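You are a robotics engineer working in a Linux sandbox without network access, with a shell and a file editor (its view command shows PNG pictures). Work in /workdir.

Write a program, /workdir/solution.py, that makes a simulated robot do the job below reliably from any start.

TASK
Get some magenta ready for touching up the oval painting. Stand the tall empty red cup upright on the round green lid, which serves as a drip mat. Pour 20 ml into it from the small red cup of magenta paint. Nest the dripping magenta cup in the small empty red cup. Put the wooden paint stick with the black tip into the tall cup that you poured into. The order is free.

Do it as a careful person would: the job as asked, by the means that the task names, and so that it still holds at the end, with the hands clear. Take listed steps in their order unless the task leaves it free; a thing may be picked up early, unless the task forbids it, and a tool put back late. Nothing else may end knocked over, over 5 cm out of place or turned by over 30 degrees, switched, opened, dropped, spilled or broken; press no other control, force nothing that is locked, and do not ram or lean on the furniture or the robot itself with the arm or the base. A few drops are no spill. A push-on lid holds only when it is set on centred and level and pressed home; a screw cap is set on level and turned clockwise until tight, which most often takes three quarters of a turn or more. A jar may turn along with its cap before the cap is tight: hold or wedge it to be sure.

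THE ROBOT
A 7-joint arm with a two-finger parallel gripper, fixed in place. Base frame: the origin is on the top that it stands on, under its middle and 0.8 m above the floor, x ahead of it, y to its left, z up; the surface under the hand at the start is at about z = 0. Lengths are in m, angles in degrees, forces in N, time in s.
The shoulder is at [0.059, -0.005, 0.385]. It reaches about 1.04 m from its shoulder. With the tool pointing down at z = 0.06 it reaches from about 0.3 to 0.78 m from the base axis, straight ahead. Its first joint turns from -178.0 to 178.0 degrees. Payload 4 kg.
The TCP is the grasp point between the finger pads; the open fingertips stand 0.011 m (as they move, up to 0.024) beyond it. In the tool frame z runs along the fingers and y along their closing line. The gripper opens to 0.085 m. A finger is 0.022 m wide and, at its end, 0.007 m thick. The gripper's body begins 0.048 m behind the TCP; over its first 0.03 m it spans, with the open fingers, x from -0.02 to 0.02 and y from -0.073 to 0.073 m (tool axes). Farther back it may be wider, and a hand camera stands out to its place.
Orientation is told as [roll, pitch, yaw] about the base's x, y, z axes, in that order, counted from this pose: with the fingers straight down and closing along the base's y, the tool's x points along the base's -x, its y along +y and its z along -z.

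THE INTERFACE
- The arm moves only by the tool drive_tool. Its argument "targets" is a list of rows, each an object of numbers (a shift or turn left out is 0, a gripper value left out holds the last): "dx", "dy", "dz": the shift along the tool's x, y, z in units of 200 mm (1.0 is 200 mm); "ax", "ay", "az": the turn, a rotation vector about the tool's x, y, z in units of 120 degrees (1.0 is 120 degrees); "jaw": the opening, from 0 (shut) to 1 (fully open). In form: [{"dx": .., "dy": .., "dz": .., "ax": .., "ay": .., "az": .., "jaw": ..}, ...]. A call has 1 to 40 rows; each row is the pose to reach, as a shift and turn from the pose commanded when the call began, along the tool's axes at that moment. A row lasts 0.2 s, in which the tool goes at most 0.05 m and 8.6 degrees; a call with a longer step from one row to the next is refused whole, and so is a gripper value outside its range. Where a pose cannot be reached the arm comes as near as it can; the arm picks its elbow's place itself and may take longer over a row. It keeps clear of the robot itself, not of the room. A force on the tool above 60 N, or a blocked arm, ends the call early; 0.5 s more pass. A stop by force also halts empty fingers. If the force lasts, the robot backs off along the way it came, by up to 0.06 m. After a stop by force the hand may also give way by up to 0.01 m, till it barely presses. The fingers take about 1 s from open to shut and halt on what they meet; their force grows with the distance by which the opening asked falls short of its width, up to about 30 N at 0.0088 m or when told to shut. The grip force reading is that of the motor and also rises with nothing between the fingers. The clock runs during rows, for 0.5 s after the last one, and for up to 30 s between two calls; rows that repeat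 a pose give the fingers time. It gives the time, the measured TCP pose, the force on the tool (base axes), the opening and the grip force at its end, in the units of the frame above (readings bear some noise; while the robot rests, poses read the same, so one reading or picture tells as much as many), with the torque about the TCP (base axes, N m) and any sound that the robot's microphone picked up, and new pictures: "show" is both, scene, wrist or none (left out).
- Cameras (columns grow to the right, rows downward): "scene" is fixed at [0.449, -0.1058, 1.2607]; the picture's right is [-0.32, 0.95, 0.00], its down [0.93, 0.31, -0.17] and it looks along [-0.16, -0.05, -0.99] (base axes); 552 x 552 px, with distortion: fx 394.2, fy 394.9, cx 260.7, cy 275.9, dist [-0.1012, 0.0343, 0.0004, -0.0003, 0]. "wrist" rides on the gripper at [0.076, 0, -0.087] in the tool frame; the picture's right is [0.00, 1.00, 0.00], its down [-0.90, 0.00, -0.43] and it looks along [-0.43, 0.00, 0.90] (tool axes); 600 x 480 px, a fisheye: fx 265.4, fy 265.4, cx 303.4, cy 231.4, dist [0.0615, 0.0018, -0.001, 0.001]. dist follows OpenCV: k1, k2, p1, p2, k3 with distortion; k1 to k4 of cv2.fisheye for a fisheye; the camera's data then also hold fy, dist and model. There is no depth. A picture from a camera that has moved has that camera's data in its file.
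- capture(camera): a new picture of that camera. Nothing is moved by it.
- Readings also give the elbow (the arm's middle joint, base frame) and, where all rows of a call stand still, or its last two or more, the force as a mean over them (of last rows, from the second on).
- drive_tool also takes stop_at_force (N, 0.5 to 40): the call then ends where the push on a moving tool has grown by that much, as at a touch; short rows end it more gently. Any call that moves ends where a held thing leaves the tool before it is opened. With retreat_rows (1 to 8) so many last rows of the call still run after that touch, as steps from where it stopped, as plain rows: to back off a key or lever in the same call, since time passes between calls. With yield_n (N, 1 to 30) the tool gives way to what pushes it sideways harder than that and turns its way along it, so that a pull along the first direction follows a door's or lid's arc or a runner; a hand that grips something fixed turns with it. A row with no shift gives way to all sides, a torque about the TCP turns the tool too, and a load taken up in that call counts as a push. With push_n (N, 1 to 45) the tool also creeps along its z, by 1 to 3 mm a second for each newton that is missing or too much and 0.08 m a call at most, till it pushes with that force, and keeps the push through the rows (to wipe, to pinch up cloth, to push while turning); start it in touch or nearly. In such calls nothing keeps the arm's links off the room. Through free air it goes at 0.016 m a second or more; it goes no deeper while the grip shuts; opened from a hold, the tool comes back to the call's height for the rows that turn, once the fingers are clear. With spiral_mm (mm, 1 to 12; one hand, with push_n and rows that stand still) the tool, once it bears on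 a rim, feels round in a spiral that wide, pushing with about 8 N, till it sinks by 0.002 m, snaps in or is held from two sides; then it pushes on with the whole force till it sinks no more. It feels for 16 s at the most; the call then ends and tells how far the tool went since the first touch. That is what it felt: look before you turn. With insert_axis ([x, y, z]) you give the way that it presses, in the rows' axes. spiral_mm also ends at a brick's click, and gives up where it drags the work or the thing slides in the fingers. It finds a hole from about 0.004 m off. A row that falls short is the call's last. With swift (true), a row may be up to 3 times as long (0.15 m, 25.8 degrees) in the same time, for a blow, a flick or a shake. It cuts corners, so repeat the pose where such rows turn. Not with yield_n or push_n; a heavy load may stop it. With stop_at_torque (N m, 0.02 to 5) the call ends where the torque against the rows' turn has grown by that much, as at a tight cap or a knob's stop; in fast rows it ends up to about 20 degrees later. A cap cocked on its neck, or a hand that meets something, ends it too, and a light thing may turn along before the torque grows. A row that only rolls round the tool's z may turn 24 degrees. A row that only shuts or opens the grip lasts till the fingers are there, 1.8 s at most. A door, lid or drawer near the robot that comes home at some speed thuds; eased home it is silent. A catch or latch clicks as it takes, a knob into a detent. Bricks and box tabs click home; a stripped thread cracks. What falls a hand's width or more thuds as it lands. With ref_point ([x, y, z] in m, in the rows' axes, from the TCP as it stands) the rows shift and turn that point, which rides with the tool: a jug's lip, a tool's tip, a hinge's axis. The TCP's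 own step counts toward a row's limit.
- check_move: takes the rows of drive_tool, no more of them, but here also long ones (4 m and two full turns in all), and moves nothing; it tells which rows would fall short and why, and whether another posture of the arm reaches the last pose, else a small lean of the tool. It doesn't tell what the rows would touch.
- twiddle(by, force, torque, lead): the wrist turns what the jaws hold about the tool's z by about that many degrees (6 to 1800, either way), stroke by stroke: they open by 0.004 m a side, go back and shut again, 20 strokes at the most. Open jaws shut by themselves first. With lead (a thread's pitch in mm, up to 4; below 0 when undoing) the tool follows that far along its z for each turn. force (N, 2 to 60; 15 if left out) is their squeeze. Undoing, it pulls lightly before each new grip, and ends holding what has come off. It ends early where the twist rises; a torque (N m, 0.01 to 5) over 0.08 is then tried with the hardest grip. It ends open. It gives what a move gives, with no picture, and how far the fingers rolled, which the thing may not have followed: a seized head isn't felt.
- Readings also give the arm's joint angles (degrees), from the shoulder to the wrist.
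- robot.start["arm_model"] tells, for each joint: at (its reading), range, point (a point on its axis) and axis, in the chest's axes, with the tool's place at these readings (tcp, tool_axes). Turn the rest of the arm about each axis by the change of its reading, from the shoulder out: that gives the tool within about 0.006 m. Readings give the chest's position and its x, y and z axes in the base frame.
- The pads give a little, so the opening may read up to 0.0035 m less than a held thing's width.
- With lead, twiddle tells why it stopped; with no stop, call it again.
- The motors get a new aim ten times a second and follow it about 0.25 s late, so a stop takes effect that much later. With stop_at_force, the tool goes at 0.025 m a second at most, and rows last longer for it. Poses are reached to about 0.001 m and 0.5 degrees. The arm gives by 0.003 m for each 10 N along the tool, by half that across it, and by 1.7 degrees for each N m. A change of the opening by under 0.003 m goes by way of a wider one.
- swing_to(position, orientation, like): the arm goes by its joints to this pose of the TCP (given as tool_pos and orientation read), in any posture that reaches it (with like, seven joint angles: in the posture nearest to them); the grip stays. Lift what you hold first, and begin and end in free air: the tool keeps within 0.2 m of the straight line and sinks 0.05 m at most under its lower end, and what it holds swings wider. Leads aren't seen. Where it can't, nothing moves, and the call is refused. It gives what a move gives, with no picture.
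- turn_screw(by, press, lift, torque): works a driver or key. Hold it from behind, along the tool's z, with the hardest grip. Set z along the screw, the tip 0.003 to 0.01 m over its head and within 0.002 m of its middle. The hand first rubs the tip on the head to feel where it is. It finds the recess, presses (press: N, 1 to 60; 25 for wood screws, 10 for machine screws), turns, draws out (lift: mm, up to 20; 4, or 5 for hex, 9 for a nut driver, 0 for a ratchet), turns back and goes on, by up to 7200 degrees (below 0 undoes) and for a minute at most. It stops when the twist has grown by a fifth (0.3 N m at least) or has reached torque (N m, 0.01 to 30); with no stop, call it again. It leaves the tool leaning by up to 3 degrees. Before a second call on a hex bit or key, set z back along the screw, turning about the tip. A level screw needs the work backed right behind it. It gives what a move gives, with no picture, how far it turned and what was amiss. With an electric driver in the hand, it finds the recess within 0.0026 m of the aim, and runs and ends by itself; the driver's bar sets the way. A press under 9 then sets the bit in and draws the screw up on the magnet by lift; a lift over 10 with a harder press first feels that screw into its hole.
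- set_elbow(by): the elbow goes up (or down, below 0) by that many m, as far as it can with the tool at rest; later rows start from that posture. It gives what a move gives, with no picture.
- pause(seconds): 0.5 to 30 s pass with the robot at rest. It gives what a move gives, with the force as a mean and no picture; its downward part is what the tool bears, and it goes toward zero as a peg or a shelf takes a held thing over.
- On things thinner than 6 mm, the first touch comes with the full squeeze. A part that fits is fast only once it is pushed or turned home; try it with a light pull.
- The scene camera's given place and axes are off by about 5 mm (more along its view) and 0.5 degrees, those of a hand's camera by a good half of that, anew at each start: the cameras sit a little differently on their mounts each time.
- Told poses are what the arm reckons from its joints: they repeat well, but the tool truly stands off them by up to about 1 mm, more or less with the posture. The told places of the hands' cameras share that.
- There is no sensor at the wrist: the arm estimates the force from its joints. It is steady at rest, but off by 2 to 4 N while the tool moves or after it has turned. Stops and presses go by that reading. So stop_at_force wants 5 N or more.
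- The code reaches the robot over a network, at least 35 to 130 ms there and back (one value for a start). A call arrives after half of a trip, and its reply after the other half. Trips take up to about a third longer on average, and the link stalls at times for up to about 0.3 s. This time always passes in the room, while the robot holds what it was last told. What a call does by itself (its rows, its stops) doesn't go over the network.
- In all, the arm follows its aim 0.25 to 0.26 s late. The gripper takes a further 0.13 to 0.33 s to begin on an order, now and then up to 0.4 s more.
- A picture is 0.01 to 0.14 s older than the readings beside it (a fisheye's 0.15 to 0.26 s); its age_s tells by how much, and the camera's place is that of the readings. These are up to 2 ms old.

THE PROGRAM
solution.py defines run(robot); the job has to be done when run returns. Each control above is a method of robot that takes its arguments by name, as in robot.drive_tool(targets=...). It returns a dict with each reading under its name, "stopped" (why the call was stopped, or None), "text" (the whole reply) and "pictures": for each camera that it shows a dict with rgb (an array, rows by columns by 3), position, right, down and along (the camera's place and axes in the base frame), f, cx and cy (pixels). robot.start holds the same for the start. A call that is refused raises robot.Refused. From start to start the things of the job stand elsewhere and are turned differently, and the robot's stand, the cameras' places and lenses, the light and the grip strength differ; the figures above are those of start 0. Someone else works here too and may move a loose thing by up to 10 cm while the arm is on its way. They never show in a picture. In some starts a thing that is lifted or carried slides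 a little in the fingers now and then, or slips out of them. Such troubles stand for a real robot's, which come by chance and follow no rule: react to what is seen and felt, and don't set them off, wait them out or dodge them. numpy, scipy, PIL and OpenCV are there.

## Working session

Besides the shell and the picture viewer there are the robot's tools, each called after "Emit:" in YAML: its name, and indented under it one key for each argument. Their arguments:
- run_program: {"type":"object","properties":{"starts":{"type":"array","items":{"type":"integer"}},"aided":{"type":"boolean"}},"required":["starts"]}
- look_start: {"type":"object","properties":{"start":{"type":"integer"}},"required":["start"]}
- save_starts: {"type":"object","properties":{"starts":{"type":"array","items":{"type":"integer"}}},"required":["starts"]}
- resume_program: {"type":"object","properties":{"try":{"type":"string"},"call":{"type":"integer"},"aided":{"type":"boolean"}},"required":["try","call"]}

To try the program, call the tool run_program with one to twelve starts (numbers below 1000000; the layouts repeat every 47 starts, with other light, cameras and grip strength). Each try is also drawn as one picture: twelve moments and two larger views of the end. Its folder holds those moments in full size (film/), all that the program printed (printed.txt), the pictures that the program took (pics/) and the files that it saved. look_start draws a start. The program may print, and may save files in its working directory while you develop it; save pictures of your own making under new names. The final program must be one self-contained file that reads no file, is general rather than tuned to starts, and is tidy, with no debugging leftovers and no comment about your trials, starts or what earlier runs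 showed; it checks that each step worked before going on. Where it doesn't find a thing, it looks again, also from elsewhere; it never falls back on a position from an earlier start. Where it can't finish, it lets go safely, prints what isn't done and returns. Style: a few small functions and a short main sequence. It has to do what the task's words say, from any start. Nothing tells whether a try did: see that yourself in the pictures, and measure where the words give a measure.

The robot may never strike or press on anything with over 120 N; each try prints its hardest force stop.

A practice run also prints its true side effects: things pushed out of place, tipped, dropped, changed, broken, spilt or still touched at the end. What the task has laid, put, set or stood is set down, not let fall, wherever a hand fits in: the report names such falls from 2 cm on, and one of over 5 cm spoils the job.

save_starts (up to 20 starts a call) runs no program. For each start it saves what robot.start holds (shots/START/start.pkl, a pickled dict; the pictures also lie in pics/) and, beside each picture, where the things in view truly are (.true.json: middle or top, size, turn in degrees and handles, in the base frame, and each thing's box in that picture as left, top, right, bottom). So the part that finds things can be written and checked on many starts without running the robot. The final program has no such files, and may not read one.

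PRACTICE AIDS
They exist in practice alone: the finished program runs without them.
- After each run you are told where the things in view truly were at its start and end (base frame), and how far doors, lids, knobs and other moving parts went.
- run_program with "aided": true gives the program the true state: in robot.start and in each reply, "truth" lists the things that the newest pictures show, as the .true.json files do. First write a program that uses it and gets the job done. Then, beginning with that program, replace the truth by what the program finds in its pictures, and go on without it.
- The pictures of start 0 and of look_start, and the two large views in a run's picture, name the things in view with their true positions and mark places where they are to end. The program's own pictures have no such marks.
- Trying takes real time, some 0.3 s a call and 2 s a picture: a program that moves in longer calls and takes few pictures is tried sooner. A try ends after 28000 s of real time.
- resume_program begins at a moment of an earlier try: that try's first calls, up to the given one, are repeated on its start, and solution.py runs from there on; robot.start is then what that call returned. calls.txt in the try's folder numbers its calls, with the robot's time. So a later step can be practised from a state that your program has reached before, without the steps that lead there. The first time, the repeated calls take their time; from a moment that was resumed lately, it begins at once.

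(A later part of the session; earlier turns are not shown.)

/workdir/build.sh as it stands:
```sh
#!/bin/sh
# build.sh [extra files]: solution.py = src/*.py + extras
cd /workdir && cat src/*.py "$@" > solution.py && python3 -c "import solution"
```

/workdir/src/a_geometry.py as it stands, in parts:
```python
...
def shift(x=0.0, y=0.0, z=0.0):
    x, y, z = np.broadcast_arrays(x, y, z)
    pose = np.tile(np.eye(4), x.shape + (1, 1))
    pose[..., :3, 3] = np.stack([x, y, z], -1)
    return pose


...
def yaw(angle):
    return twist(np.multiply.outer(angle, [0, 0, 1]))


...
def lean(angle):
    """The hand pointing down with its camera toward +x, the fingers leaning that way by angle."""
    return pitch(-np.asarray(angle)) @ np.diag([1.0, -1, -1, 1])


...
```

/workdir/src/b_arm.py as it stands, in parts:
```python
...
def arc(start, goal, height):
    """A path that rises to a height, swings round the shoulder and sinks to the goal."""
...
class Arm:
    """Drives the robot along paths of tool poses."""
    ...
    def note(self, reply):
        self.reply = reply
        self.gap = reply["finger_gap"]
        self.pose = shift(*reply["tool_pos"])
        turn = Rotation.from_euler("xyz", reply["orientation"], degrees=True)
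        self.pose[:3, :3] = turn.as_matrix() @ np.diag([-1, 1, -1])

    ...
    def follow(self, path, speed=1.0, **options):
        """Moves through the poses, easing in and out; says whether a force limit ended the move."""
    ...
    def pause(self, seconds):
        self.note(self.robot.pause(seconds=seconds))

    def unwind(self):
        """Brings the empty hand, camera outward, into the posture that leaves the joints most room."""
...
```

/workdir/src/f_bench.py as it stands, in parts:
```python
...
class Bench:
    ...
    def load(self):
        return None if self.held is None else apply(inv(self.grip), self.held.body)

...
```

```bash
cd /workdir; cat p_c.py; cat dbg.py; cat dev.py; cat lg.sh; cat t8.py; ls runs | tail -30
```

```text
import json
def tr(r,n): return [t for t in r['truth'] if t['name']==n][0]
SETS={594.4:(50,.012,.0655,.003),599.2:(0,.012,.0655,.003),411.4:(50,.020,.0655,.003),481.2:(50,.012,.0673,.003),406.7:(50,.012,.0655,0),435.3:(25,.012,.0655,.003),439.2:(50,.004,.0655,.003)}
def run(robot):
    f=robot.start['pictures']['scene']['f'];tilt,dep,w,ex=SETS[f]
    a=Arm(robot);a.unwind();rng=np.random.default_rng(int(f*1000)+1)
    c=np.array(tr(robot.start,'mixing cup')['centre'])*[1,1,0];h0=-90
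    a.follow(arc(a.pose,shift(*c)@yaw(h0)@shift(-.02,0,.15)@lean(min(tilt,30)),.3));r=robot.capture(camera='wrist')
    out=[];void=0
    try:
      for i in range(250):
        t=tr(r,'mixing cup');c=np.array(t['centre'])*[1,1,0]
        p=dict(dx=rng.uniform(-ex,ex),dy=rng.uniform(-.0015,.0015),h=rng.uniform(-18,18))
        g=shift(*c)@yaw(h0+p['h'])@shift(p['dx'],p['dy'],.085)@lean(tilt)@shift(z=dep)
        p['rel']=(h0+p['h']-t['yaw'])%36
        a.follow([g],.8);rows=[{'jaw':w/.085},{},{},{}]
        r=robot.drive_tool(targets=rows);p.update(g=r['finger_gap'],f=r['gripper_force'],c='crack' in r['text'])
        r=robot.drive_tool(targets=[{'jaw':1},{}]);a.note(r);out.append(p)
        if p['c'] or 'crack' in r['text'] or p['f']>9 or (p['f']<.35 and p['g']<.0672): print('event',i,{k:round(float(v),4) for k,v in p.items()});break
    except Trouble as e: print(e)
    print(SETS[f],len(out));json.dump(out,open('out.json','w'))
    a.follow([shift(z=.2)@a.pose]);robot.swing_to(position=[.3,.3,.8],orientation=[0,-100,0])


# ======================= development wrapper (not part of the final program)
import pickle, time, traceback
np.set_printoptions(precision=3, suppress=True, linewidth=200)
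NAMES = {TALL: 'mixing cup', SPARE: 'spare paint cup', PAINT: 'cup of magenta paint', LID: 'tub lid', STICK: 'paint stick', PAINTING: 'oval painting'}
LOG, SHOTS, TRUTH, STATE = [], [], {}, {}
def log(*a):
    LOG.append('%6.1f ' % STATE['t'] + ' '.join(str(x) for x in a))
class Spy:
    def __init__(s, robot): s.r = robot; s.start = robot.start; s.Refused = robot.Refused; s.n = 0; s.see(robot.start)
    def see(s, r):
        STATE['t'] = r.get('t') or STATE.get('t', 0)
        for t in r.get('truth') or []:
            o = TRUTH.get(t['name'])
            b = STATE.get('bench')
            if o and t['name'] not in ('yoghurt pot','jar lid','wet coaster','stir stick') and norm(np.subtract(o['centre'], t['centre'])) > .004 and not (b and b.held and NAMES[b.held] == t['name']): log('MOVED', t['name'], o['centre'], '->', t['centre'], 'tilt', t.get('tilt'))
            TRUTH[t['name']] = t
        for l in r['text'].split('\n'):
            if 'heard' in l or ('out of reach' in l): log('TEXT', l[:150])
    def __getattr__(s, name):
        def call(**kw):
            r = getattr(s.r, name)(**kw); s.see(r)
            if name == 'check_move' and 'fall short' in r['text']: log('  check:', r['text'][:170].replace('\n', ' '))
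            if r.get('stopped'): log('  stop:', r['stopped'][:70], r['tool_pos'])
            return r
        return call
def off(thing, pose):
    t = TRUTH.get(NAMES[thing])
    if pose is None or t is None: return '-'
    c = middle(thing, pose) if thing is STICK else place(pose @ shift(z=thing.height / 2))
    return np.round(1e3 * (c - t['centre']), 1)[:2 if thing is PAINTING else 3], t.get('tilt')
def wrapfn(owner, name, after):
    get = (lambda: owner[name]) if isinstance(owner, dict) else (lambda: getattr(owner, name))
    f = get()
    def g(*a, **k):
        t = time.time()
        try: r = f(*a, **k)
        except Trouble as e:
            log(name, 'TROUBLE', e); raise
        after(r, *a, dt=time.time() - t, **k); return r
    g.__name__ = name
    owner.__setitem__(name, g) if isinstance(owner, dict) else setattr(owner, name, g)
def a_shoot(r, b, dt):
    STATE['bench'] = b
    SHOTS.append(dict(r[0], pose=r[1], gap=r[2], tag='', t=STATE['t'], truth=dict(TRUTH), held=b.held and b.held.name, grip=b.grip, mount=b.mount, poses={t.name: p.copy() for t, p in b.poses.items()}))
wrapfn(Bench, 'shoot', a_shoot)
wrapfn(Bench, 'search', lambda r, b, th, v, s, dt: log('search', th.name, 'pic', len(SHOTS) - 1, '%.2f' % r[1], off(th, r[0])))
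wrapfn(Bench, 'survey', lambda r, b, dt: log('mount', place(b.mount) * 1e3, turn_of(b.mount), 'real %.0fs' % dt))
def a_confirm(r, b, th, v, dt):
    log('confirm', th.name, 'pic', len(SHOTS) - 1, r, '%.2f' % agreement([v], th.outline, b.poses[th][None], b.poses.get(PAINTING))[0], off(th, b.poses[th]))
wrapfn(Bench, 'confirm', a_confirm)
def a_approach(r, b, room, ranking, dt):
    k = [m is r for _, m in ranking].index(True); p = r.way_in[-1]
    log('approach #%d/%d cost %.2f' % (k, len(ranking), ranking[k][0]), 'swivel %.0f tilt %.0f' % (swivel(p), np.degrees(np.arctan2(p[2, 0], -p[2, 2]))), 'q', np.round(b.arm.reply['joint angles']).astype(int))
wrapfn(Bench, 'approach', a_approach)
def a_hold(r, b, v, dt):
    d = b.debug
    log('hold', b.held.name, 'pic', len(SHOTS) - 1, 'gap', b.arm.gap, 'score %.2f -> %.2f' % d[:2], np.round(place(d[2]) * 1e3, 1), np.round(turn_of(d[2]), 1), 'err', off(b.held, b.arm.pose @ inv(b.grip)))
G = globals()
wrapfn(G, 'check_hold', a_hold)
wrapfn(G, 'take', lambda r, b, th, *a, dt: log('took', th.name, b.arm.gap, b.arm.reply['gripper_force'], 'real %.0fs' % dt))
wrapfn(G, 'release', lambda r, b, p, dt: log('released'))
wrapfn(G, 'paint_volume', lambda r, *a, dt: log('volume pic', len(SHOTS) - 1, r))
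_run = run
def run(robot):
    t = time.time()
    try: _run(Spy(robot))
    except Exception: print(traceback.format_exc()[-900:]); log(traceback.format_exc())
    finally:
        log('real %.0fs' % (time.time() - t))
        open('log.txt', 'w').write('\n'.join(LOG) + '\n')
        pickle.dump((SHOTS, TRUTH), open('pics.pkl', 'wb'))
import pickle,glob,time,sys,os
src=''.join(open(f).read() for f in sorted(glob.glob('/workdir/src/*.py')))
exec(compile(src,'src','exec'))
np.set_printoptions(precision=3,suppress=True,linewidth=200)
def load(f,mount=None):
    if mount is None: mount=mount_error(load(f,np.eye(4))[0][:15])
    pics,T=pickle.load(open(f,'rb'));paper=PAPER_RGB;V=[]
    for p in pics:
        v=View(p,p['pose'],p['gap'],paper,mount);paper=v.paper;v.tag=p['tag'];v.hand=p['pose'];V.append(v)
    return V,T
def paint(v):
    im=np.zeros(v.classes.shape+(3,),np.uint8);im[v.classes&SEEN>0]=(0,0,160)
    for b,c in((TABLE,(150,110,60)),(WOOD,(255,220,120)),(RED,(255,0,0)),(MAGENTA,(255,0,255)),(GREEN,(0,200,0)),(BLACK,(40,40,40)),(PALE,(220,220,220))): im[v.classes&b>0]=c
    return cv2.resize(im,v.rgb.shape[1::-1],interpolation=cv2.INTER_AREA)
def tile(ims,cols,f='/workdir/v/m.jpg',s=1):
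    ims=[np.clip(i,0,255).astype(np.uint8) for i in ims];ims+=[ims[0]*0]*(-len(ims)%cols)
    M=np.vstack([np.hstack(ims[k:k+cols]) for k in range(0,len(ims),cols)])
    cv2.imwrite(f,cv2.resize(M,None,fx=s,fy=s,interpolation=cv2.INTER_AREA if s<1 else cv2.INTER_CUBIC)[...,::-1],[1,92])
#!/bin/sh
# lg.sh run start [n]
grep -v -E 'MOVED (yoghurt|jar lid|wet coaster|stir stick)' /workdir/runs/$1_start$2/log.txt | sed 's/array//g; s/  */ /g' | cut -c1-170 | head -${3:-60}
from dev import *
class FakeArm: gap=.085
def mk(f):
    V,T=load(f);b=Bench(FakeArm());b.clutter=Clutter(V[:10])
    for th in (PAINTING,TALL,PAINT,SPARE,LID,STICK): b.search_table(th,V[:10])
    for v in V[10:]: b.clutter.carve(v)
    return b,V,T
def hmap(b,T,S):
    C=b.clutter;H=np.zeros(C.table.shape);ij=np.round((S[:,:2]-C.cells[0,0,0,:2])/.01).astype(int);np.maximum.at(H,tuple(ij.T),S[:,2])
    im=cv2.applyColorMap((np.clip(H/.27,0,1)*255).astype(np.uint8),cv2.COLORMAP_TURBO)[...,::-1].copy();im[(H==0)]=255;im[(H==0)&~C.table]=180
    im=cv2.resize(im,None,fx=3,fy=3,interpolation=cv2.INTER_NEAREST)
    for n,t in T.items(): cv2.circle(im,(int((t['centre'][1]+1.005)*300),int((t['centre'][0]+.305)*300)),int(min(t.get('size',[0,0])[:2])*150),(255,0,255) if 'mix' in n else (0,0,0),1)
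    return im
def best(b,room,th,moves,taking):
    r=b.ranked(room,th,moves,taking)
    return '%5.2f/%4.0f/%-2d'%(r[0][0],swivel(r[0][1].way_in[-1]),len(r)) if r else '     -       '
if __name__=='__main__':
    ims=[]
    for f in sorted(glob.glob(sys.argv[1])):
        b,V,T=mk(f);print(f);t=time.time()
        ims.append(hmap(b,T,b.room().tree.data))
        def show(th,grips,jobs):
            room=b.room(th);print(' take',*[best(b,room,th,taking_moves(b,th,g),True) for g,_ in grips])
            for j in jobs: room=job_room(b,j);print(' %-4s'%j[:4],*[best(b,room,th,job_moves(b,j,g),False) for g,_ in grips])
        show(TALL,cup_grips(TALL,(0,10,20,30,40,50,57)),['stand'])
        b.poses[TALL]=b.poses[LID]@shift(z=.01)
        show(PAINT,cup_grips(PAINT,(10,20,30,40)),['pour','nest'])
        show(STICK,stick_grips(),['dip']);print(' %.0fs'%(time.time()-t))
    tile(ims,3)
018_start38
018_start8
019_start15
019_start3
019_start45
019_start9
020_start15
021_start197
021_start244
021_start291
021_start338
021_start385
021_start56
022_start244
022_start291
022_start338
022_start56
023_start197
023_start244
023_start291
023_start338
023_start385
024_start244
025_start197
025_start244
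025_start25
025_start32
025_start338
025_start385
025_start9
```

```bash
cd /workdir; cat > p_d.py <<'E'
import json
def tr(r,n): return [t for t in r['truth'] if t['name']==n][0]
SETS={594.4:(50,.012,.0655,.085),599.2:(30,.012,.0665,.085),411.4:(50,.012,.0665,.085),481.2:(50,.012,.0655,.085),406.7:(50,.012,.0665,.079),435.3:(50,.012,.0655,.079),439.2:(50,.012,.0665,.085)}
def run(robot):
    f=robot.start['pictures']['scene']['f'];tilt,dep,w,op=SETS[f]
    a=Arm(robot);a.unwind();rng=np.random.default_rng(int(f*1000)+2)
    c0=c=np.array(tr(robot.start,'mixing cup')['centre'])*[1,1,0];h0=-90
    a.follow(arc(a.pose,shift(*c)@yaw(h0)@shift(-.02,0,.15)@lean(min(tilt,30)),.3));r=robot.capture(camera='wrist')
    out=[];void=0
    try:
      for i in range(200):
        t=tr(r,'mixing cup');c=np.array(t['centre'])*[1,1,0]
        back=np.clip((yaw(-h0)[:3,:3]@(c0-c))[1],-.001,.001)
        p=dict(dx=rng.uniform(-.003,.003),dy=rng.uniform(-.0015,.0015)+back,h=rng.uniform(-18,18))
        g=shift(*c)@yaw(h0+p['h'])@shift(p['dx'],p['dy'],.085)@lean(tilt)@shift(z=dep)
        p['rel']=(h0+p['h']-t['yaw'])%36
        a.follow([g],.8)
        r=robot.drive_tool(targets=[{'jaw':w/.085}]);p.update(g0=r['finger_gap'],f0=r['gripper_force'],dt=r['t']-a.reply['t']);tx=r['text']
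        r=robot.pause(seconds=1);p.update(g=r['finger_gap'],f=r['gripper_force'],c='crack' in tx+r['text'])
        r=robot.drive_tool(targets=[{'jaw':op/.085}]);r=robot.pause(seconds=.5);a.note(r);out.append(p)
        if p['c'] or 'crack' in r['text'] or p['f']>9 or (p['f']<.35 and p['g']<.0667): print('event',i,{k:round(float(v),4) for k,v in p.items()});break
    except Trouble as e: print(e)
    print(SETS[f],len(out));json.dump(out,open('out.json','w'))
    a.follow([shift(z=.2)@a.pose])
E
./build.sh p_d.py
```

```text
(no output)
```

Emit:
run_program:
  starts: [9,25,32,197,244,338,385]
  aided: true

```text
start 9: the program crashed; ended at 16 s after 5 calls; force stops 0; side effects: none; picture: runs/026_start9/film.png
truly, at the start (base frame, m): mixing cup middle [0.12, -0.488, 0.043], turned -16.0 degrees; tub lid middle [0.734, 0.009, 0.005], turned -146.0 degrees; cup of magenta paint middle [0.446, -0.406, 0.024], turned -32.0 degrees; spare paint cup middle [0.444, -0.225, 0.024], turned 49.0 degrees; paint stick middle [0.563, -0.004, 0.001], turned 142.0 degrees; oval painting middle [0.682, -0.273, 0.063], turned 165.0 degrees; cup of black paint middle [0.305, -0.185, 0.043], turned 180.0 degrees; cup of purple paint middle [0.32, -0.295, 0.024], turned 111.0 degrees; cup of yellow paint middle [0.325, -0.385, 0.024], turned 110.0 degrees; yoghurt pot middle [0.583, -0.473, 0.03], turned -37.0 degrees
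truly, at the end (base frame, m): mixing cup middle [0.096, -0.54, 0.043], turned -14.0 degrees; tub lid middle [0.734, 0.009, 0.005], turned -146.0 degrees; cup of magenta paint middle [0.446, -0.406, 0.024], turned -32.0 degrees; spare paint cup middle [0.444, -0.225, 0.024], turned 49.0 degrees; paint stick middle [0.563, -0.004, 0.001], turned 142.0 degrees; medium pump middle [-0.01, -0.6, 0.196], slid to -0.0 (shut 0.0, open 0.013); kitchen roll middle [0.15, -0.685, 0.115], turned 180.0 degrees; medium jug middle [-0.01, -0.62, 0.082], turned 180.0 degrees; small spray bottle middle [-0.05, -0.33, 0.112], turned -90.0 degrees; stick pot middle [0.31, -0.65, 0.049], turned 180.0 degrees; sponge middle [0.31, -0.524, 0.016]; cup of yellow paint middle [0.325, -0.385, 0.024], turned 110.0 degrees; kitchen scale middle [0.13, -0.24, 0.009], turned 180.0 degrees; cup of purple paint middle [0.32, -0.295, 0.024], turned 111.0 degrees
truly, parts that move: medium pump slides from 0 (shut) to 13 (open) mm: -0 at the start, -0 to -0 on the way, -0 at the end; small spray bottle trigger turns from 0 (shut) to 20 (open) degrees: -0 at the start, -0 to -0 on the way, -0 at the end; kitchen scale tare button slides from 0 (shut) to 2 (open) mm: -0 at the start, -0 to -0 on the way, -0 at the end
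the arm fell short of its aim
(50, 0.012, 0.0655, 0.085) 0
Traceback (most recent call last):
  File "solution.py", line 1119, in run
    a.follow([shift(z=.2)@a.pose])
    ~~~~~~~~^^^^^^^^^^^^^^^^^^^^^^
  File "solution.py", line 206, in follow
    raise Trouble(stopped or "the arm fell short of its aim")
<run_path>.Trouble: the arm fell short of its aim

start 25: the program crashed; ended at 13 s after 2 calls; force stops 0; side effects: none; picture: runs/026_start25/film.png
truly, at the start (base frame, m): mixing cup middle [0.101, -0.398, 0.043], turned 3.0 degrees; tub lid middle [0.721, -0.015, 0.005], turned -143.0 degrees; cup of magenta paint middle [0.441, -0.4, 0.024], turned 118.0 degrees; spare paint cup middle [0.466, -0.217, 0.024], turned -6.0 degrees; paint stick middle [0.362, -0.076, 0.001], turned 72.0 degrees; medium pump middle [-0.01, -0.6, 0.196], slid to -0.0 (shut 0.0, open 0.013); small spray bottle trigger middle [-0.05, -0.299, 0.18], turned to -0.0 degrees (shut 0.0, open 20.0); kitchen roll middle [0.15, -0.685, 0.115], turned 180.0 degrees; small spray bottle middle [-0.05, -0.33, 0.112], turned -90.0 degrees; cup of yellow paint middle [0.325, -0.385, 0.024], turned 110.0 degrees; sponge middle [0.31, -0.524, 0.016]; cup of purple paint middle [0.32, -0.295, 0.024], turned 111.0 degrees; kitchen scale middle [0.13, -0.24, 0.009], turned 180.0 degrees
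truly, at the end (base frame, m): mixing cup middle [0.101, -0.398, 0.043], turned 3.0 degrees; tub lid middle [0.721, -0.015, 0.005], turned -143.0 degrees; cup of magenta paint middle [0.441, -0.4, 0.024], turned 118.0 degrees; spare paint cup middle [0.466, -0.217, 0.024], turned -6.0 degrees; paint stick middle [0.362, -0.076, 0.001], turned 72.0 degrees; small spray bottle trigger middle [-0.05, -0.299, 0.18], turned to -0.0 degrees (shut 0.0, open 20.0); small spray bottle middle [-0.05, -0.33, 0.112], turned -90.0 degrees; kitchen scale middle [0.13, -0.24, 0.009], turned 180.0 degrees; medium pump middle [-0.01, -0.6, 0.196], slid to -0.0 (shut 0.0, open 0.013); cup of yellow paint middle [0.325, -0.385, 0.024], turned 110.0 degrees; kitchen scale tare button middle [0.075, -0.154, 0.019], slid to -0.0 (shut 0.0, open 0.002); dial middle [-0.04, -0.18, 0.048], turned to 0.0 degrees (shut 0.0, open 355.0); cup of purple paint middle [0.32, -0.295, 0.024], turned 111.0 degrees; medium jug middle [-0.01, -0.62, 0.082], turned 180.0 degrees; kitchen timer middle [-0.04, -0.18, 0.017], turned -170.0 degrees; sponge middle [0.31, -0.524, 0.016]
truly, parts that move: medium pump slides from 0 (shut) to 13 (open) mm: -0 at the start, -0 to -0 on the way, -0 at the end; small spray bottle trigger turns from 0 (shut) to 20 (open) degrees: -0 at the start, -0 to -0 on the way, -0 at the end; kitchen scale tare button slides from 0 (shut) to 2 (open) mm: -0 at the start, -0 to -0 on the way, -0 at the end; dial turns from 0 (shut) to 355 (open) degrees: 0 at the start, 0 to 0 on the way, 0 at the end
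Traceback (most recent call last):
  File "solution.py", line 1103, in run
    a.follow(arc(a.pose,shift(*c)@yaw(h0)@shift(-.02,0,.15)@lean(min(tilt,30)),.3));r=robot.capture(camera='wrist')
    ~~~~~~~~^^^^^^^^^^^^^^^^^^^^^^^^^^^^^^^^^^^^^^^^^^^^^^^^^^^^^^^^^^^^^^^^^^^^^^^
  File "solution.py", line 206, in follow
    raise Trouble(stopped or "the arm fell short of its aim")
<run_path>.Trouble: the arm fell short of its aim

start 32: the program ran to its end; ended at 30 s after 14 calls; force stops 0; side effects: cup mix broken; picture: runs/026_start32/film.png
truly, at the start (base frame, m): mixing cup middle [0.146, -0.536, 0.043], turned -161.0 degrees; tub lid middle [0.762, 0.012, 0.005], turned -2.0 degrees; cup of magenta paint middle [0.419, -0.329, 0.024], turned 118.0 degrees; spare paint cup middle [0.264, -0.096, 0.024], turned -2.0 degrees; paint stick middle [0.492, 0.106, 0.001], turned 116.0 degrees; cup of black paint middle [0.305, -0.185, 0.043], turned 180.0 degrees; oval painting middle [0.682, -0.273, 0.063], turned 165.0 degrees; cup of purple paint middle [0.32, -0.295, 0.024], turned 111.0 degrees
truly, at the end (base frame, m): mixing cup middle [0.147, -0.538, 0.043], turned -161.0 degrees; tub lid middle [0.762, 0.012, 0.005], turned -2.0 degrees; cup of magenta paint middle [0.419, -0.329, 0.024], turned 118.0 degrees; spare paint cup middle [0.264, -0.096, 0.024], turned -2.0 degrees; paint stick middle [0.492, 0.106, 0.001], turned 116.0 degrees; medium pump middle [-0.01, -0.6, 0.196], slid to -0.0 (shut 0.0, open 0.013); kitchen roll middle [0.15, -0.685, 0.115], turned 180.0 degrees; medium jug middle [-0.01, -0.62, 0.082], turned 180.0 degrees; stick pot middle [0.31, -0.65, 0.049], turned 180.0 degrees; sponge middle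 [0.31, -0.524, 0.016]; small spray bottle trigger middle [-0.05, -0.299, 0.18], turned to -0.0 degrees (shut 0.0, open 20.0); small spray bottle middle [-0.05, -0.33, 0.112], turned -90.0 degrees; cup of yellow paint middle [0.325, -0.385, 0.024], turned 110.0 degrees; cup of purple paint middle [0.32, -0.295, 0.024], turned 111.0 degrees; kitchen scale middle [0.13, -0.24, 0.009], turned 180.0 degrees; stir stick middle [0.453, -0.68, 0.001], turned 180.0 degrees
truly, parts that move: medium pump slides from 0 (shut) to 13 (open) mm: -0 at the start, -0 to -0 on the way, -0 at the end; small spray bottle trigger turns from 0 (shut) to 20 (open) degrees: -0 at the start, -0 to -0 on the way, -0 at the end
event 1 {'dx': -0.0013, 'dy': -0.0005, 'h': 1.8284, 'rel': 1.8284, 'g0': 0.0672, 'f0': 0.0, 'dt': 2.3, 'g': 0.0672, 'f': 0.1, 'c': 1.0}
(50, 0.012, 0.0665, 0.085) 2

start 197: the program ran to its end; ended at 157 s after 104 calls; force stops 0; side effects: none; picture: runs/026_start197/film.png
truly, at the start (base frame, m): mixing cup middle [0.12, -0.488, 0.043], turned -16.0 degrees; tub lid middle [0.734, 0.009, 0.005], turned -146.0 degrees; cup of magenta paint middle [0.446, -0.406, 0.024], turned -32.0 degrees; spare paint cup middle [0.444, -0.225, 0.024], turned 49.0 degrees; paint stick middle [0.563, -0.004, 0.001], turned 142.0 degrees; yoghurt pot middle [0.672, -0.208, 0.03], turned 80.0 degrees; oval painting middle [0.682, -0.273, 0.063], turned 165.0 degrees; cup of black paint middle [0.305, -0.185, 0.043], turned 180.0 degrees
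truly, at the end (base frame, m): mixing cup middle [0.116, -0.496, 0.043], turned -18.0 degrees; tub lid middle [0.734, 0.009, 0.005], turned -146.0 degrees; cup of magenta paint middle [0.446, -0.406, 0.024], turned -32.0 degrees; spare paint cup middle [0.444, -0.225, 0.024], turned 49.0 degrees; paint stick middle [0.563, -0.004, 0.001], turned 142.0 degrees; medium pump middle [-0.01, -0.6, 0.196], slid to -0.0 (shut 0.0, open 0.013); kitchen roll middle [0.15, -0.685, 0.115], turned 180.0 degrees; medium jug middle [-0.01, -0.62, 0.082], turned 180.0 degrees; small spray bottle middle [-0.05, -0.33, 0.112], turned -90.0 degrees; sponge middle [0.31, -0.524, 0.016]; stick pot middle [0.31, -0.65, 0.049], turned 180.0 degrees; cup of yellow paint middle [0.325, -0.385, 0.024], turned 110.0 degrees; kitchen scale middle [0.13, -0.24, 0.009], turned 180.0 degrees; cup of purple paint middle [0.32, -0.295, 0.024], turned 111.0 degrees; dial middle [-0.04, -0.18, 0.048], turned to 0.0 degrees (shut 0.0, open 355.0); cup of black paint middle [0.305, -0.185, 0.043], turned 180.0 degrees
truly, parts that move: medium pump slides from 0 (shut) to 13 (open) mm: -0 at the start, -0 to -0 on the way, -0 at the end; kitchen scale tare button slides from 0 (shut) to 2 (open) mm: -0 at the start, -0 to -0 on the way, -0 at the end; dial turns from 0 (shut) to 355 (open) degrees: 0 at the start, 0 to 0 on the way, 0 at the end
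event 19 {'dx': -0.0023, 'dy': 0.0024, 'h': 1.4436, 'rel': 3.4436, 'g0': 0.066, 'f0': 1.0, 'dt': 1.4, 'g': 0.0656, 'f': 0.3, 'c': 0.0}
(50, 0.012, 0.0655, 0.085) 20

start 244: the program crashed; ended at 129 s after 89 calls; force stops 0; side effects: none; picture: runs/026_start244/film.png
truly, at the start (base frame, m): mixing cup middle [0.12, -0.488, 0.043], turned -16.0 degrees; tub lid middle [0.734, 0.009, 0.005], turned -146.0 degrees; cup of magenta paint middle [0.446, -0.406, 0.024], turned -32.0 degrees; spare paint cup middle [0.444, -0.225, 0.024], turned 49.0 degrees; paint stick middle [0.563, -0.004, 0.001], turned 142.0 degrees; cup of yellow paint middle [0.325, -0.385, 0.024], turned 110.0 degrees; small spray bottle trigger middle [-0.05, -0.299, 0.18], turned to -0.0 degrees (shut 0.0, open 20.0); cup of purple paint middle [0.32, -0.295, 0.024], turned 111.0 degrees; medium pump middle [-0.01, -0.6, 0.196], slid to -0.0 (shut 0.0, open 0.013); cup of black paint middle [0.305, -0.185, 0.043], turned -180.0 degrees; sponge middle [0.311, -0.524, 0.016]; kitchen roll middle [0.15, -0.685, 0.115], turned -180.0 degrees; kitchen scale middle [0.13, -0.24, 0.009], turned 180.0 degrees; small spray bottle middle [-0.05, -0.33, 0.112], turned -90.0 degrees
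truly, at the end (base frame, m): mixing cup middle [0.132, -0.435, 0.043], turned -23.0 degrees; tub lid middle [0.734, 0.009, 0.005], turned -146.0 degrees; cup of magenta paint middle [0.446, -0.406, 0.024], turned -32.0 degrees; spare paint cup middle [0.444, -0.225, 0.024], turned 49.0 degrees; paint stick middle [0.563, -0.004, 0.001], turned 142.0 degrees; small spray bottle middle [-0.05, -0.33, 0.112], turned -90.0 degrees; sponge middle [0.311, -0.524, 0.016]; cup of yellow paint middle [0.325, -0.385, 0.024], turned 110.0 degrees; kitchen scale middle [0.13, -0.24, 0.009], turned 180.0 degrees; medium jug middle [-0.01, -0.62, 0.082], turned -180.0 degrees; medium pump middle [-0.01, -0.6, 0.196], slid to -0.0 (shut 0.0, open 0.013); kitchen roll middle [0.15, -0.685, 0.115], turned -180.0 degrees; cup of purple paint middle [0.32, -0.295, 0.024], turned 111.0 degrees; stick pot middle [0.31, -0.65, 0.049], turned 180.0 degrees; cup of black paint middle [0.305, -0.185, 0.043], turned -180.0 degrees; stir stick middle [0.453, -0.68, 0.001], turned 180.0 degrees
truly, parts that move: small spray bottle trigger turns from 0 (shut) to 20 (open) degrees: -0 at the start, -0 to -0 on the way, -0 at the end; medium pump slides from 0 (shut) to 13 (open) mm: -0 at the start, -0 to -0 on the way, -0 at the end; kitchen scale tare button slides from 0 (shut) to 2 (open) mm: -0 at the start, -0 to -0 on the way, -0 at the end; dial turns from 0 (shut) to 355 (open) degrees: 0 at the start, 0 to 0 on the way, 0 at the end
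event 16 {'dx': -0.0023, 'dy': -0.0016, 'h': 0.1582, 'rel': 5.1582, 'g0': 0.0664, 'f0': 0.1, 'dt': 1.2, 'g': 0.0664, 'f': 0.0, 'c': 0.0}
(50, 0.012, 0.0665, 0.079) 17
Traceback (most recent call last):
  File "solution.py", line 1119, in run
    a.follow([shift(z=.2)@a.pose])
    ~~~~~~~~^^^^^^^^^^^^^^^^^^^^^^
  File "solution.py", line 206, in follow
    raise Trouble(stopped or "the arm fell short of its aim")
<run_path>.Trouble: the arm fell short of its aim

start 338: the program crashed; ended at 16 s after 5 calls; force stops 0; side effects: none; picture: runs/026_start338/film.png
truly, at the start (base frame, m): mixing cup middle [0.12, -0.488, 0.043], turned -16.0 degrees; tub lid middle [0.734, 0.009, 0.005], turned -146.0 degrees; cup of magenta paint middle [0.446, -0.406, 0.024], turned -32.0 degrees; spare paint cup middle [0.444, -0.225, 0.024], turned 49.0 degrees; paint stick middle [0.563, -0.004, 0.001], turned 142.0 degrees; cup of black paint middle [0.305, -0.185, 0.043], turned 180.0 degrees; cup of purple paint middle [0.32, -0.295, 0.024], turned 111.0 degrees; cup of yellow paint middle [0.325, -0.385, 0.024], turned 110.0 degrees; oval painting middle [0.682, -0.273, 0.063], turned 165.0 degrees
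truly, at the end (base frame, m): mixing cup middle [0.127, -0.427, 0.043], turned -17.0 degrees; tub lid middle [0.734, 0.009, 0.005], turned -146.0 degrees; cup of magenta paint middle [0.446, -0.406, 0.024], turned -32.0 degrees; spare paint cup middle [0.444, -0.225, 0.024], turned 49.0 degrees; paint stick middle [0.563, -0.004, 0.001], turned 142.0 degrees; small spray bottle middle [-0.05, -0.33, 0.112], turned -90.0 degrees; kitchen scale middle [0.13, -0.24, 0.009], turned 180.0 degrees; sponge middle [0.31, -0.524, 0.016]; cup of yellow paint middle [0.325, -0.385, 0.024], turned 110.0 degrees; medium jug middle [-0.01, -0.62, 0.082], turned 180.0 degrees; medium pump middle [-0.01, -0.6, 0.196], slid to -0.0 (shut 0.0, open 0.013); kitchen roll middle [0.15, -0.685, 0.115], turned 180.0 degrees; cup of purple paint middle [0.32, -0.295, 0.024], turned 111.0 degrees; stick pot middle [0.31, -0.65, 0.049], turned 180.0 degrees; kitchen scale tare button middle [0.075, -0.154, 0.019], slid to -0.0 (shut 0.0, open 0.002); dial middle [-0.04, -0.18, 0.048], turned to 0.0 degrees (shut 0.0, open 355.0)
truly, parts that move: medium pump slides from 0 (shut) to 13 (open) mm: -0 at the start, -0 to -0 on the way, -0 at the end; small spray bottle trigger turns from 0 (shut) to 20 (open) degrees: -0 at the start, -0 to -0 on the way, -0 at the end; kitchen scale tare button slides from 0 (shut) to 2 (open) mm: -0 at the start, -0 to -0 on the way, -0 at the end; dial turns from 0 (shut) to 355 (open) degrees: 0 at the start, 0 to 0 on the way, 0 at the end
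the arm fell short of its aim
(50, 0.012, 0.0655, 0.079) 0
Traceback (most recent call last):
  File "solution.py", line 1119, in run
    a.follow([shift(z=.2)@a.pose])
    ~~~~~~~~^^^^^^^^^^^^^^^^^^^^^^
  File "solution.py", line 206, in follow
    raise Trouble(stopped or "the arm fell short of its aim")
<run_path>.Trouble: the arm fell short of its aim

start 385: the program ran to its end; ended at 28 s after 14 calls; force stops 0; side effects: none; picture: runs/026_start385/film.png
truly, at the start (base frame, m): mixing cup middle [0.12, -0.488, 0.043], turned -16.0 degrees; tub lid middle [0.734, 0.009, 0.005], turned -146.0 degrees; cup of magenta paint middle [0.446, -0.406, 0.024], turned -32.0 degrees; spare paint cup middle [0.444, -0.225, 0.024], turned 49.0 degrees; paint stick middle [0.563, -0.004, 0.001], turned 142.0 degrees; cup of yellow paint middle [0.325, -0.385, 0.024], turned 110.0 degrees; cup of purple paint middle [0.32, -0.295, 0.024], turned 111.0 degrees; cup of black paint middle [0.305, -0.185, 0.043], turned -180.0 degrees; yoghurt pot middle [0.583, -0.472, 0.03], turned -37.0 degrees; sponge middle [0.311, -0.524, 0.016]; oval painting middle [0.682, -0.272, 0.063], turned 165.0 degrees; stick pot middle [0.31, -0.65, 0.049], turned 180.0 degrees
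truly, at the end (base frame, m): mixing cup middle [0.193, -0.551, 0.043], turned -14.0 degrees; tub lid middle [0.734, 0.009, 0.005], turned -146.0 degrees; cup of magenta paint middle [0.446, -0.406, 0.024], turned -32.0 degrees; spare paint cup middle [0.444, -0.225, 0.024], turned 49.0 degrees; paint stick middle [0.563, -0.004, 0.001], turned 142.0 degrees; kitchen roll middle [0.15, -0.685, 0.115], turned -180.0 degrees; medium pump middle [-0.01, -0.6, 0.196], slid to -0.0 (shut 0.0, open 0.013); stick pot middle [0.31, -0.65, 0.049], turned 180.0 degrees; sponge middle [0.311, -0.524, 0.016]; medium jug middle [-0.01, -0.62, 0.082], turned -180.0 degrees; cup of yellow paint middle [0.325, -0.385, 0.024], turned 110.0 degrees; cup of purple paint middle [0.32, -0.295, 0.024], turned 111.0 degrees; small spray bottle middle [-0.05, -0.33, 0.112], turned -90.0 degrees; stir stick middle [0.453, -0.68, 0.001], turned 180.0 degrees; stir stick middle [0.489, -0.676, 0.001], turned 175.0 degrees; kitchen scale middle [0.13, -0.24, 0.009], turned 180.0 degrees
truly, parts that move: medium pump slides from 0 (shut) to 13 (open) mm: -0 at the start, -0 to -0 on the way, -0 at the end; small spray bottle trigger turns from 0 (shut) to 20 (open) degrees: -0 at the start, -0 to -0 on the way, -0 at the end; kitchen scale tare button slides from 0 (shut) to 2 (open) mm: -0 at the start, -0 to -0 on the way, -0 at the end; dial turns from 0 (shut) to 355 (open) degrees: 0 at the start, 0 to 0 on the way, 0 at the end
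event 1 {'dx': -0.0025, 'dy': 0.0003, 'h': 1.9451, 'rel': 35.9451, 'g0': 0.0664, 'f0': 0.1, 'dt': 1.2, 'g': 0.0664, 'f': 0.2, 'c': 0.0}
(50, 0.012, 0.0665, 0.085) 2
```

```bash
cd /workdir; python3 - <<'E'
import json
for s in (32,197,244,385):
    o=json.load(open(f'runs/026_start{s}/out.json'));print(s)
    for p in o: print('  rel %4.1f dx %4.1f dy %4.1f dt %.1f  g0 %.1f f0 %.1f  g %.1f f %.1f'%(p['rel'],p['dx']*1e3,p['dy']*1e3,p['dt'],p['g0']*1e3,p['f0'],p['g']*1e3,p['f']))
E
cut -c1-220 runs/026_start32/calls.txt | tail -12; ls runs/026_start32 runs/026_start32/film
```

```text
32
  rel 29.3 dx -2.5 dy  0.9 dt 1.2  g0 67.2 f0 2.5  g 67.6 f 3.0
  rel  1.8 dx -1.3 dy -0.5 dt 2.3  g0 67.2 f0 0.0  g 67.2 f 0.1
197
  rel 25.7 dx  0.6 dy  1.3 dt 2.0  g0 68.0 f0 3.7  g 68.0 f 3.8
  rel 23.9 dx -0.0 dy  0.0 dt 1.2  g0 68.0 f0 3.8  g 68.0 f 4.4
  rel  0.4 dx -0.8 dy  0.8 dt 1.3  g0 66.4 f0 1.9  g 66.4 f 1.1
  rel 32.7 dx -0.4 dy -0.2 dt 1.4  g0 66.8 f0 1.7  g 66.8 f 2.6
  rel 29.6 dx  1.0 dy  1.0 dt 1.2  g0 67.2 f0 3.3  g 67.2 f 3.2
  rel  0.2 dx -2.6 dy  2.0 dt 1.4  g0 66.8 f0 1.9  g 66.8 f 1.3
  rel 22.1 dx  2.9 dy  1.1 dt 1.3  g0 68.0 f0 3.9  g 68.0 f 4.9
  rel 25.5 dx  2.8 dy  1.4 dt 1.4  g0 67.6 f0 4.6  g 68.0 f 3.8
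  rel 21.6 dx -2.1 dy  0.8 dt 1.4  g0 68.0 f0 4.5  g 68.0 f 4.0
  rel 26.0 dx -3.0 dy  2.1 dt 1.4  g0 68.0 f0 4.4  g 68.0 f 4.2
  rel  7.1 dx -0.5 dy  0.0 dt 1.5  g0 67.6 f0 3.5  g 67.6 f 3.4
  rel 24.5 dx -0.8 dy -0.3 dt 1.8  g0 68.0 f0 3.9  g 68.0 f 3.5
  rel 30.9 dx  0.3 dy  0.6 dt 1.5  g0 67.2 f0 2.9  g 67.2 f 2.5
  rel  0.4 dx -1.5 dy  1.0 dt 1.2  g0 66.4 f0 2.3  g 66.4 f 2.3
  rel  1.9 dx -0.6 dy  2.3 dt 2.5  g0 67.2 f0 3.6  g 66.4 f 1.8
  rel 32.7 dx -2.7 dy -0.3 dt 2.5  g0 69.2 f0 0.1  g 66.0 f 0.9
  rel 14.2 dx  1.2 dy  1.4 dt 1.4  g0 66.8 f0 3.1  g 66.8 f 2.8
  rel 15.6 dx -1.3 dy  0.3 dt 1.4  g0 66.8 f0 2.9  g 67.2 f 2.5
  rel  3.7 dx  1.0 dy -0.1 dt 1.3  g0 66.0 f0 1.2  g 66.0 f 0.6
  rel  3.4 dx -2.3 dy  2.4 dt 1.4  g0 66.0 f0 1.0  g 65.6 f 0.3
244
  rel 24.7 dx -2.5 dy -2.3 dt 1.4  g0 67.6 f0 3.6  g 67.6 f 4.1
  rel 26.1 dx  1.1 dy -1.8 dt 1.2  g0 67.6 f0 3.8  g 67.9 f 3.9
  rel 10.7 dx  2.2 dy -1.8 dt 1.2  g0 67.9 f0 3.7  g 67.9 f 3.3
  rel 22.7 dx  2.2 dy  0.5 dt 1.2  g0 67.9 f0 4.1  g 67.9 f 4.7
  rel 19.7 dx  0.9 dy -2.3 dt 1.2  g0 68.4 f0 4.1  g 68.4 f 4.8
  rel 27.5 dx -1.5 dy -2.0 dt 1.3  g0 67.9 f0 2.7  g 67.9 f 2.7
  rel 29.2 dx -1.2 dy -1.1 dt 1.2  g0 67.6 f0 2.7  g 67.6 f 2.8
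  rel  5.2 dx  1.0 dy -2.2 dt 1.0  g0 67.3 f0 2.7  g 67.3 f 2.2
  rel  4.7 dx  1.7 dy -0.1 dt 2.1  g0 80.3 f0 0.0  g 76.3 f 0.9
  rel 16.0 dx  2.8 dy -1.5 dt 1.2  g0 66.7 f0 0.6  g 66.7 f 0.3
  rel 17.6 dx  2.8 dy -0.7 dt 1.2  g0 66.7 f0 0.2  g 66.7 f 0.7
  rel 21.9 dx -0.7 dy -1.3 dt 1.2  g0 67.3 f0 0.2  g 67.3 f 0.9
  rel 20.2 dx  1.0 dy -2.5 dt 1.2  g0 67.3 f0 0.7  g 67.3 f 0.6
  rel 32.1 dx  1.0 dy -0.3 dt 1.1  g0 67.3 f0 0.0  g 67.3 f 0.0
  rel  8.6 dx  2.1 dy -0.6 dt 1.4  g0 67.3 f0 0.0  g 67.3 f 0.1
  rel 16.8 dx -1.7 dy -1.9 dt 1.1  g0 67.3 f0 0.2  g 67.3 f 0.0
  rel  5.2 dx -2.3 dy -1.6 dt 1.2  g0 66.4 f0 0.1  g 66.4 f 0.0
385
  rel 17.0 dx -2.0 dy -1.4 dt 1.2  g0 66.4 f0 0.7  g 66.4 f 0.6
  rel 35.9 dx -2.5 dy  0.3 dt 1.2  g0 66.4 f0 0.1  g 66.4 f 0.2
3 13.5 s capture
4 15.2 s drive_tool
5 16.4 s drive_tool
6 18.0 s pause
7 19.1 s drive_tool
8 20.2 s pause
9 21.6 s drive_tool
10 23.9 s drive_tool
11 25.5 s pause
12 26.9 s drive_tool
13 27.9 s pause
14 30.1 s drive_tool
runs/026_start32:
calls.txt
film
film.png
out.json
pics
printed.txt
solution.py

runs/026_start32/film:
00_0s.png
01_0s.png
02_8s.png
03_8s.png
04_13s.png
05_13s.png
06_19s.png
07_19s.png
08_26s.png
09_26s.png
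10_30s.png
11_30s.png
```

```bash
cd /workdir; cat > p_d.py <<'E'
import json
def tr(r,n): return [t for t in r['truth'] if t['name']==n][0]
def run(robot):
    tilt,dep,w,op=45,.012,.0655,.085
    a=Arm(robot);a.unwind();rng=np.random.default_rng(2)
    c0=c=np.array(tr(robot.start,'mixing cup')['centre'])*[1,1,0];h0=-90
    a.follow(arc(a.pose,shift(*c)@yaw(h0)@shift(-.02,0,.15)@lean(min(tilt,30)),.3));r=robot.capture(camera='wrist')
    r=robot.check_move(targets=[{'dz':.001}]);print(r.keys(),r['text'][:300]);r=robot.capture(camera='wrist')
    out=[];void=0;L=open('log.txt','w')
    try:
      for i in range(60):
        t=tr(r,'mixing cup');c=np.array(t['centre'])*[1,1,0]
        back=np.clip((yaw(-h0)[:3,:3]@(c0-c))[1],-.001,.001)
        p=dict(dx=rng.uniform(-.003,.003),dy=rng.uniform(-.0015,.0015)+back,h=rng.uniform(-18,18))
        g=shift(*c)@yaw(h0+p['h'])@shift(p['dx'],p['dy'],.085)@lean(tilt)@shift(z=dep)
        p['rel']=(h0+p['h']-t['yaw'])%36
        a.follow([g],.8);t0=a.reply['t']
        r=robot.drive_tool(targets=[{'jaw':w/.085,'dz':.002}]);S=[r]
        for k in range(5): S.append(robot.pause(seconds=.5))
        print(i,'rel %.0f'%p['rel'],*['%.1f:%.1f/%.1f/%.1f/%s'%(r['t']-t0,r['finger_gap']*1e3,r['gripper_force'],tr(r,'mixing cup')['centre'][2]*1e3,tr(r,'mixing cup').get('tilt','')) for r in S],file=L)
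        r=robot.drive_tool(targets=[{'jaw':op/.085}]);S.append(r);r=robot.pause(seconds=.5);a.note(r)
        if any('crack' in r['text'] for r in S): print('crack',i,file=L);break
    except Trouble as e: print(e)
    L.close()
E
./build.sh p_d.py
```

```text
(no output)
```

Emit:
run_program:
  starts: [32,197,244]
  aided: true

```text
start 32: the program ran to its end; ended at 25 s after 14 calls; force stops 0; side effects: cup mix broken; picture: runs/027_start32/film.png
truly, at the start (base frame, m): mixing cup middle [0.146, -0.536, 0.043], turned -161.0 degrees; tub lid middle [0.762, 0.012, 0.005], turned -2.0 degrees; cup of magenta paint middle [0.419, -0.329, 0.024], turned 118.0 degrees; spare paint cup middle [0.264, -0.096, 0.024], turned -2.0 degrees; paint stick middle [0.492, 0.106, 0.001], turned 116.0 degrees; cup of black paint middle [0.305, -0.185, 0.043], turned 180.0 degrees; oval painting middle [0.682, -0.273, 0.063], turned 165.0 degrees; cup of purple paint middle [0.32, -0.295, 0.024], turned 111.0 degrees
truly, at the end (base frame, m): mixing cup middle [0.146, -0.538, 0.043], turned -161.0 degrees; tub lid middle [0.762, 0.012, 0.005], turned -2.0 degrees; cup of magenta paint middle [0.419, -0.329, 0.024], turned 118.0 degrees; spare paint cup middle [0.264, -0.096, 0.024], turned -2.0 degrees; paint stick middle [0.492, 0.106, 0.001], turned 116.0 degrees; kitchen roll middle [0.15, -0.685, 0.115], turned 180.0 degrees; medium jug middle [-0.01, -0.62, 0.082], turned 180.0 degrees; sponge middle [0.31, -0.524, 0.016]; stick pot middle [0.31, -0.65, 0.049], turned 180.0 degrees; medium pump middle [-0.01, -0.6, 0.196], slid to -0.0 (shut 0.0, open 0.013); cup of yellow paint middle [0.325, -0.385, 0.024], turned 110.0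 degrees; small spray bottle middle [-0.05, -0.33, 0.112], turned -90.0 degrees; cup of purple paint middle [0.32, -0.295, 0.024], turned 111.0 degrees; kitchen scale middle [0.13, -0.24, 0.009], turned 180.0 degrees; stir stick middle [0.453, -0.68, 0.001], turned 180.0 degrees; stir stick middle [0.489, -0.676, 0.001], turned 175.0 degrees
truly, parts that move: medium pump slides from 0 (shut) to 13 (open) mm: -0 at the start, -0 to -0 on the way, -0 at the end; small spray bottle trigger turns from 0 (shut) to 20 (open) degrees: -0 at the start, -0 to -0 on the way, -0 at the end
dict_keys(['stopped', 'text', 'every row is in reach', 'truth', 'pictures']) every row is in reach

start 197: the program ran to its end; ended at 305 s after 239 calls; force stops 0; side effects: cup mix broken; picture: runs/027_start197/film.png
truly, at the start (base frame, m): mixing cup middle [0.12, -0.488, 0.043], turned -16.0 degrees; tub lid middle [0.734, 0.009, 0.005], turned -146.0 degrees; cup of magenta paint middle [0.446, -0.406, 0.024], turned -32.0 degrees; spare paint cup middle [0.444, -0.225, 0.024], turned 49.0 degrees; paint stick middle [0.563, -0.004, 0.001], turned 142.0 degrees; yoghurt pot middle [0.672, -0.208, 0.03], turned 80.0 degrees; oval painting middle [0.682, -0.273, 0.063], turned 165.0 degrees; cup of black paint middle [0.305, -0.185, 0.043], turned 180.0 degrees
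truly, at the end (base frame, m): mixing cup middle [0.117, -0.501, 0.043], turned -10.0 degrees; tub lid middle [0.734, 0.009, 0.005], turned -146.0 degrees; cup of magenta paint middle [0.446, -0.406, 0.024], turned -32.0 degrees; spare paint cup middle [0.444, -0.225, 0.024], turned 49.0 degrees; paint stick middle [0.563, -0.004, 0.001], turned 142.0 degrees; medium jug middle [-0.01, -0.62, 0.082], turned 180.0 degrees; kitchen roll middle [0.15, -0.685, 0.115], turned 180.0 degrees; medium pump middle [-0.01, -0.6, 0.196], slid to -0.0 (shut 0.0, open 0.013); sponge middle [0.31, -0.524, 0.016]; small spray bottle middle [-0.05, -0.33, 0.112], turned -90.0 degrees; stick pot middle [0.31, -0.65, 0.049], turned 180.0 degrees; cup of yellow paint middle [0.325, -0.385, 0.024], turned 110.0 degrees; kitchen scale middle [0.13, -0.24, 0.009], turned 180.0 degrees; cup of purple paint middle [0.32, -0.295, 0.024], turned 111.0 degrees; cup of black paint middle [0.305, -0.185, 0.043], turned 180.0 degrees; stir stick middle [0.453, -0.68, 0.001], turned 180.0 degrees
truly, parts that move: medium pump slides from 0 (shut) to 13 (open) mm: -0 at the start, -0 to -0 on the way, -0 at the end; kitchen scale tare button slides from 0 (shut) to 2 (open) mm: -0 at the start, -0 to -0 on the way, -0 at the end; dial turns from 0 (shut) to 355 (open) degrees: 0 at the start, 0 to 0 on the way, 0 at the end
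dict_keys(['stopped', 'text', 'every row is in reach', 'truth', 'pictures']) every row is in reach

start 244: the program ran to its end; ended at 139 s after 113 calls; force stops 0; side effects: cup mix broken; picture: runs/027_start244/film.png
truly, at the start (base frame, m): mixing cup middle [0.12, -0.488, 0.043], turned -16.0 degrees; tub lid middle [0.734, 0.009, 0.005], turned -146.0 degrees; cup of magenta paint middle [0.446, -0.406, 0.024], turned -32.0 degrees; spare paint cup middle [0.444, -0.225, 0.024], turned 49.0 degrees; paint stick middle [0.563, -0.004, 0.001], turned 142.0 degrees; cup of yellow paint middle [0.325, -0.385, 0.024], turned 110.0 degrees; small spray bottle trigger middle [-0.05, -0.299, 0.18], turned to -0.0 degrees (shut 0.0, open 20.0); cup of purple paint middle [0.32, -0.295, 0.024], turned 111.0 degrees; medium pump middle [-0.01, -0.6, 0.196], slid to -0.0 (shut 0.0, open 0.013); cup of black paint middle [0.305, -0.185, 0.043], turned -180.0 degrees; sponge middle [0.311, -0.524, 0.016]; kitchen roll middle [0.15, -0.685, 0.115], turned -180.0 degrees; kitchen scale middle [0.13, -0.24, 0.009], turned 180.0 degrees; small spray bottle middle [-0.05, -0.33, 0.112], turned -90.0 degrees
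truly, at the end (base frame, m): mixing cup middle [0.121, -0.497, 0.043], turned -13.0 degrees; tub lid middle [0.734, 0.009, 0.005], turned -146.0 degrees; cup of magenta paint middle [0.446, -0.406, 0.024], turned -32.0 degrees; spare paint cup middle [0.444, -0.225, 0.024], turned 49.0 degrees; paint stick middle [0.563, -0.004, 0.001], turned 142.0 degrees; medium jug middle [-0.01, -0.62, 0.082], turned -180.0 degrees; kitchen roll middle [0.15, -0.685, 0.115], turned -180.0 degrees; sponge middle [0.311, -0.524, 0.016]; medium pump middle [-0.01, -0.6, 0.196], slid to -0.0 (shut 0.0, open 0.013); small spray bottle middle [-0.05, -0.33, 0.112], turned -90.0 degrees; stick pot middle [0.31, -0.65, 0.049], turned 180.0 degrees; cup of yellow paint middle [0.325, -0.385, 0.024], turned 110.0 degrees; kitchen scale middle [0.13, -0.24, 0.009], turned 180.0 degrees; cup of purple paint middle [0.32, -0.295, 0.024], turned 111.0 degrees; kitchen scale tare button middle [0.075, -0.154, 0.019], slid to -0.0 (shut 0.0, open 0.002); cup of black paint middle [0.305, -0.185, 0.043], turned -180.0 degrees
truly, parts that move: small spray bottle trigger turns from 0 (shut) to 20 (open) degrees: -0 at the start, -0 to -0 on the way, -0 at the end; medium pump slides from 0 (shut) to 13 (open) mm: -0 at the start, -0 to -0 on the way, -0 at the end; kitchen scale tare button slides from 0 (shut) to 2 (open) mm: -0 at the start, -0 to -0 on the way, -0 at the end; dial turns from 0 (shut) to 355 (open) degrees: 0 at the start, 0 to 0 on the way, 0 at the end
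dict_keys(['stopped', 'text', 'every row is in reach', 'truth', 'pictures']) every row is in reach
```

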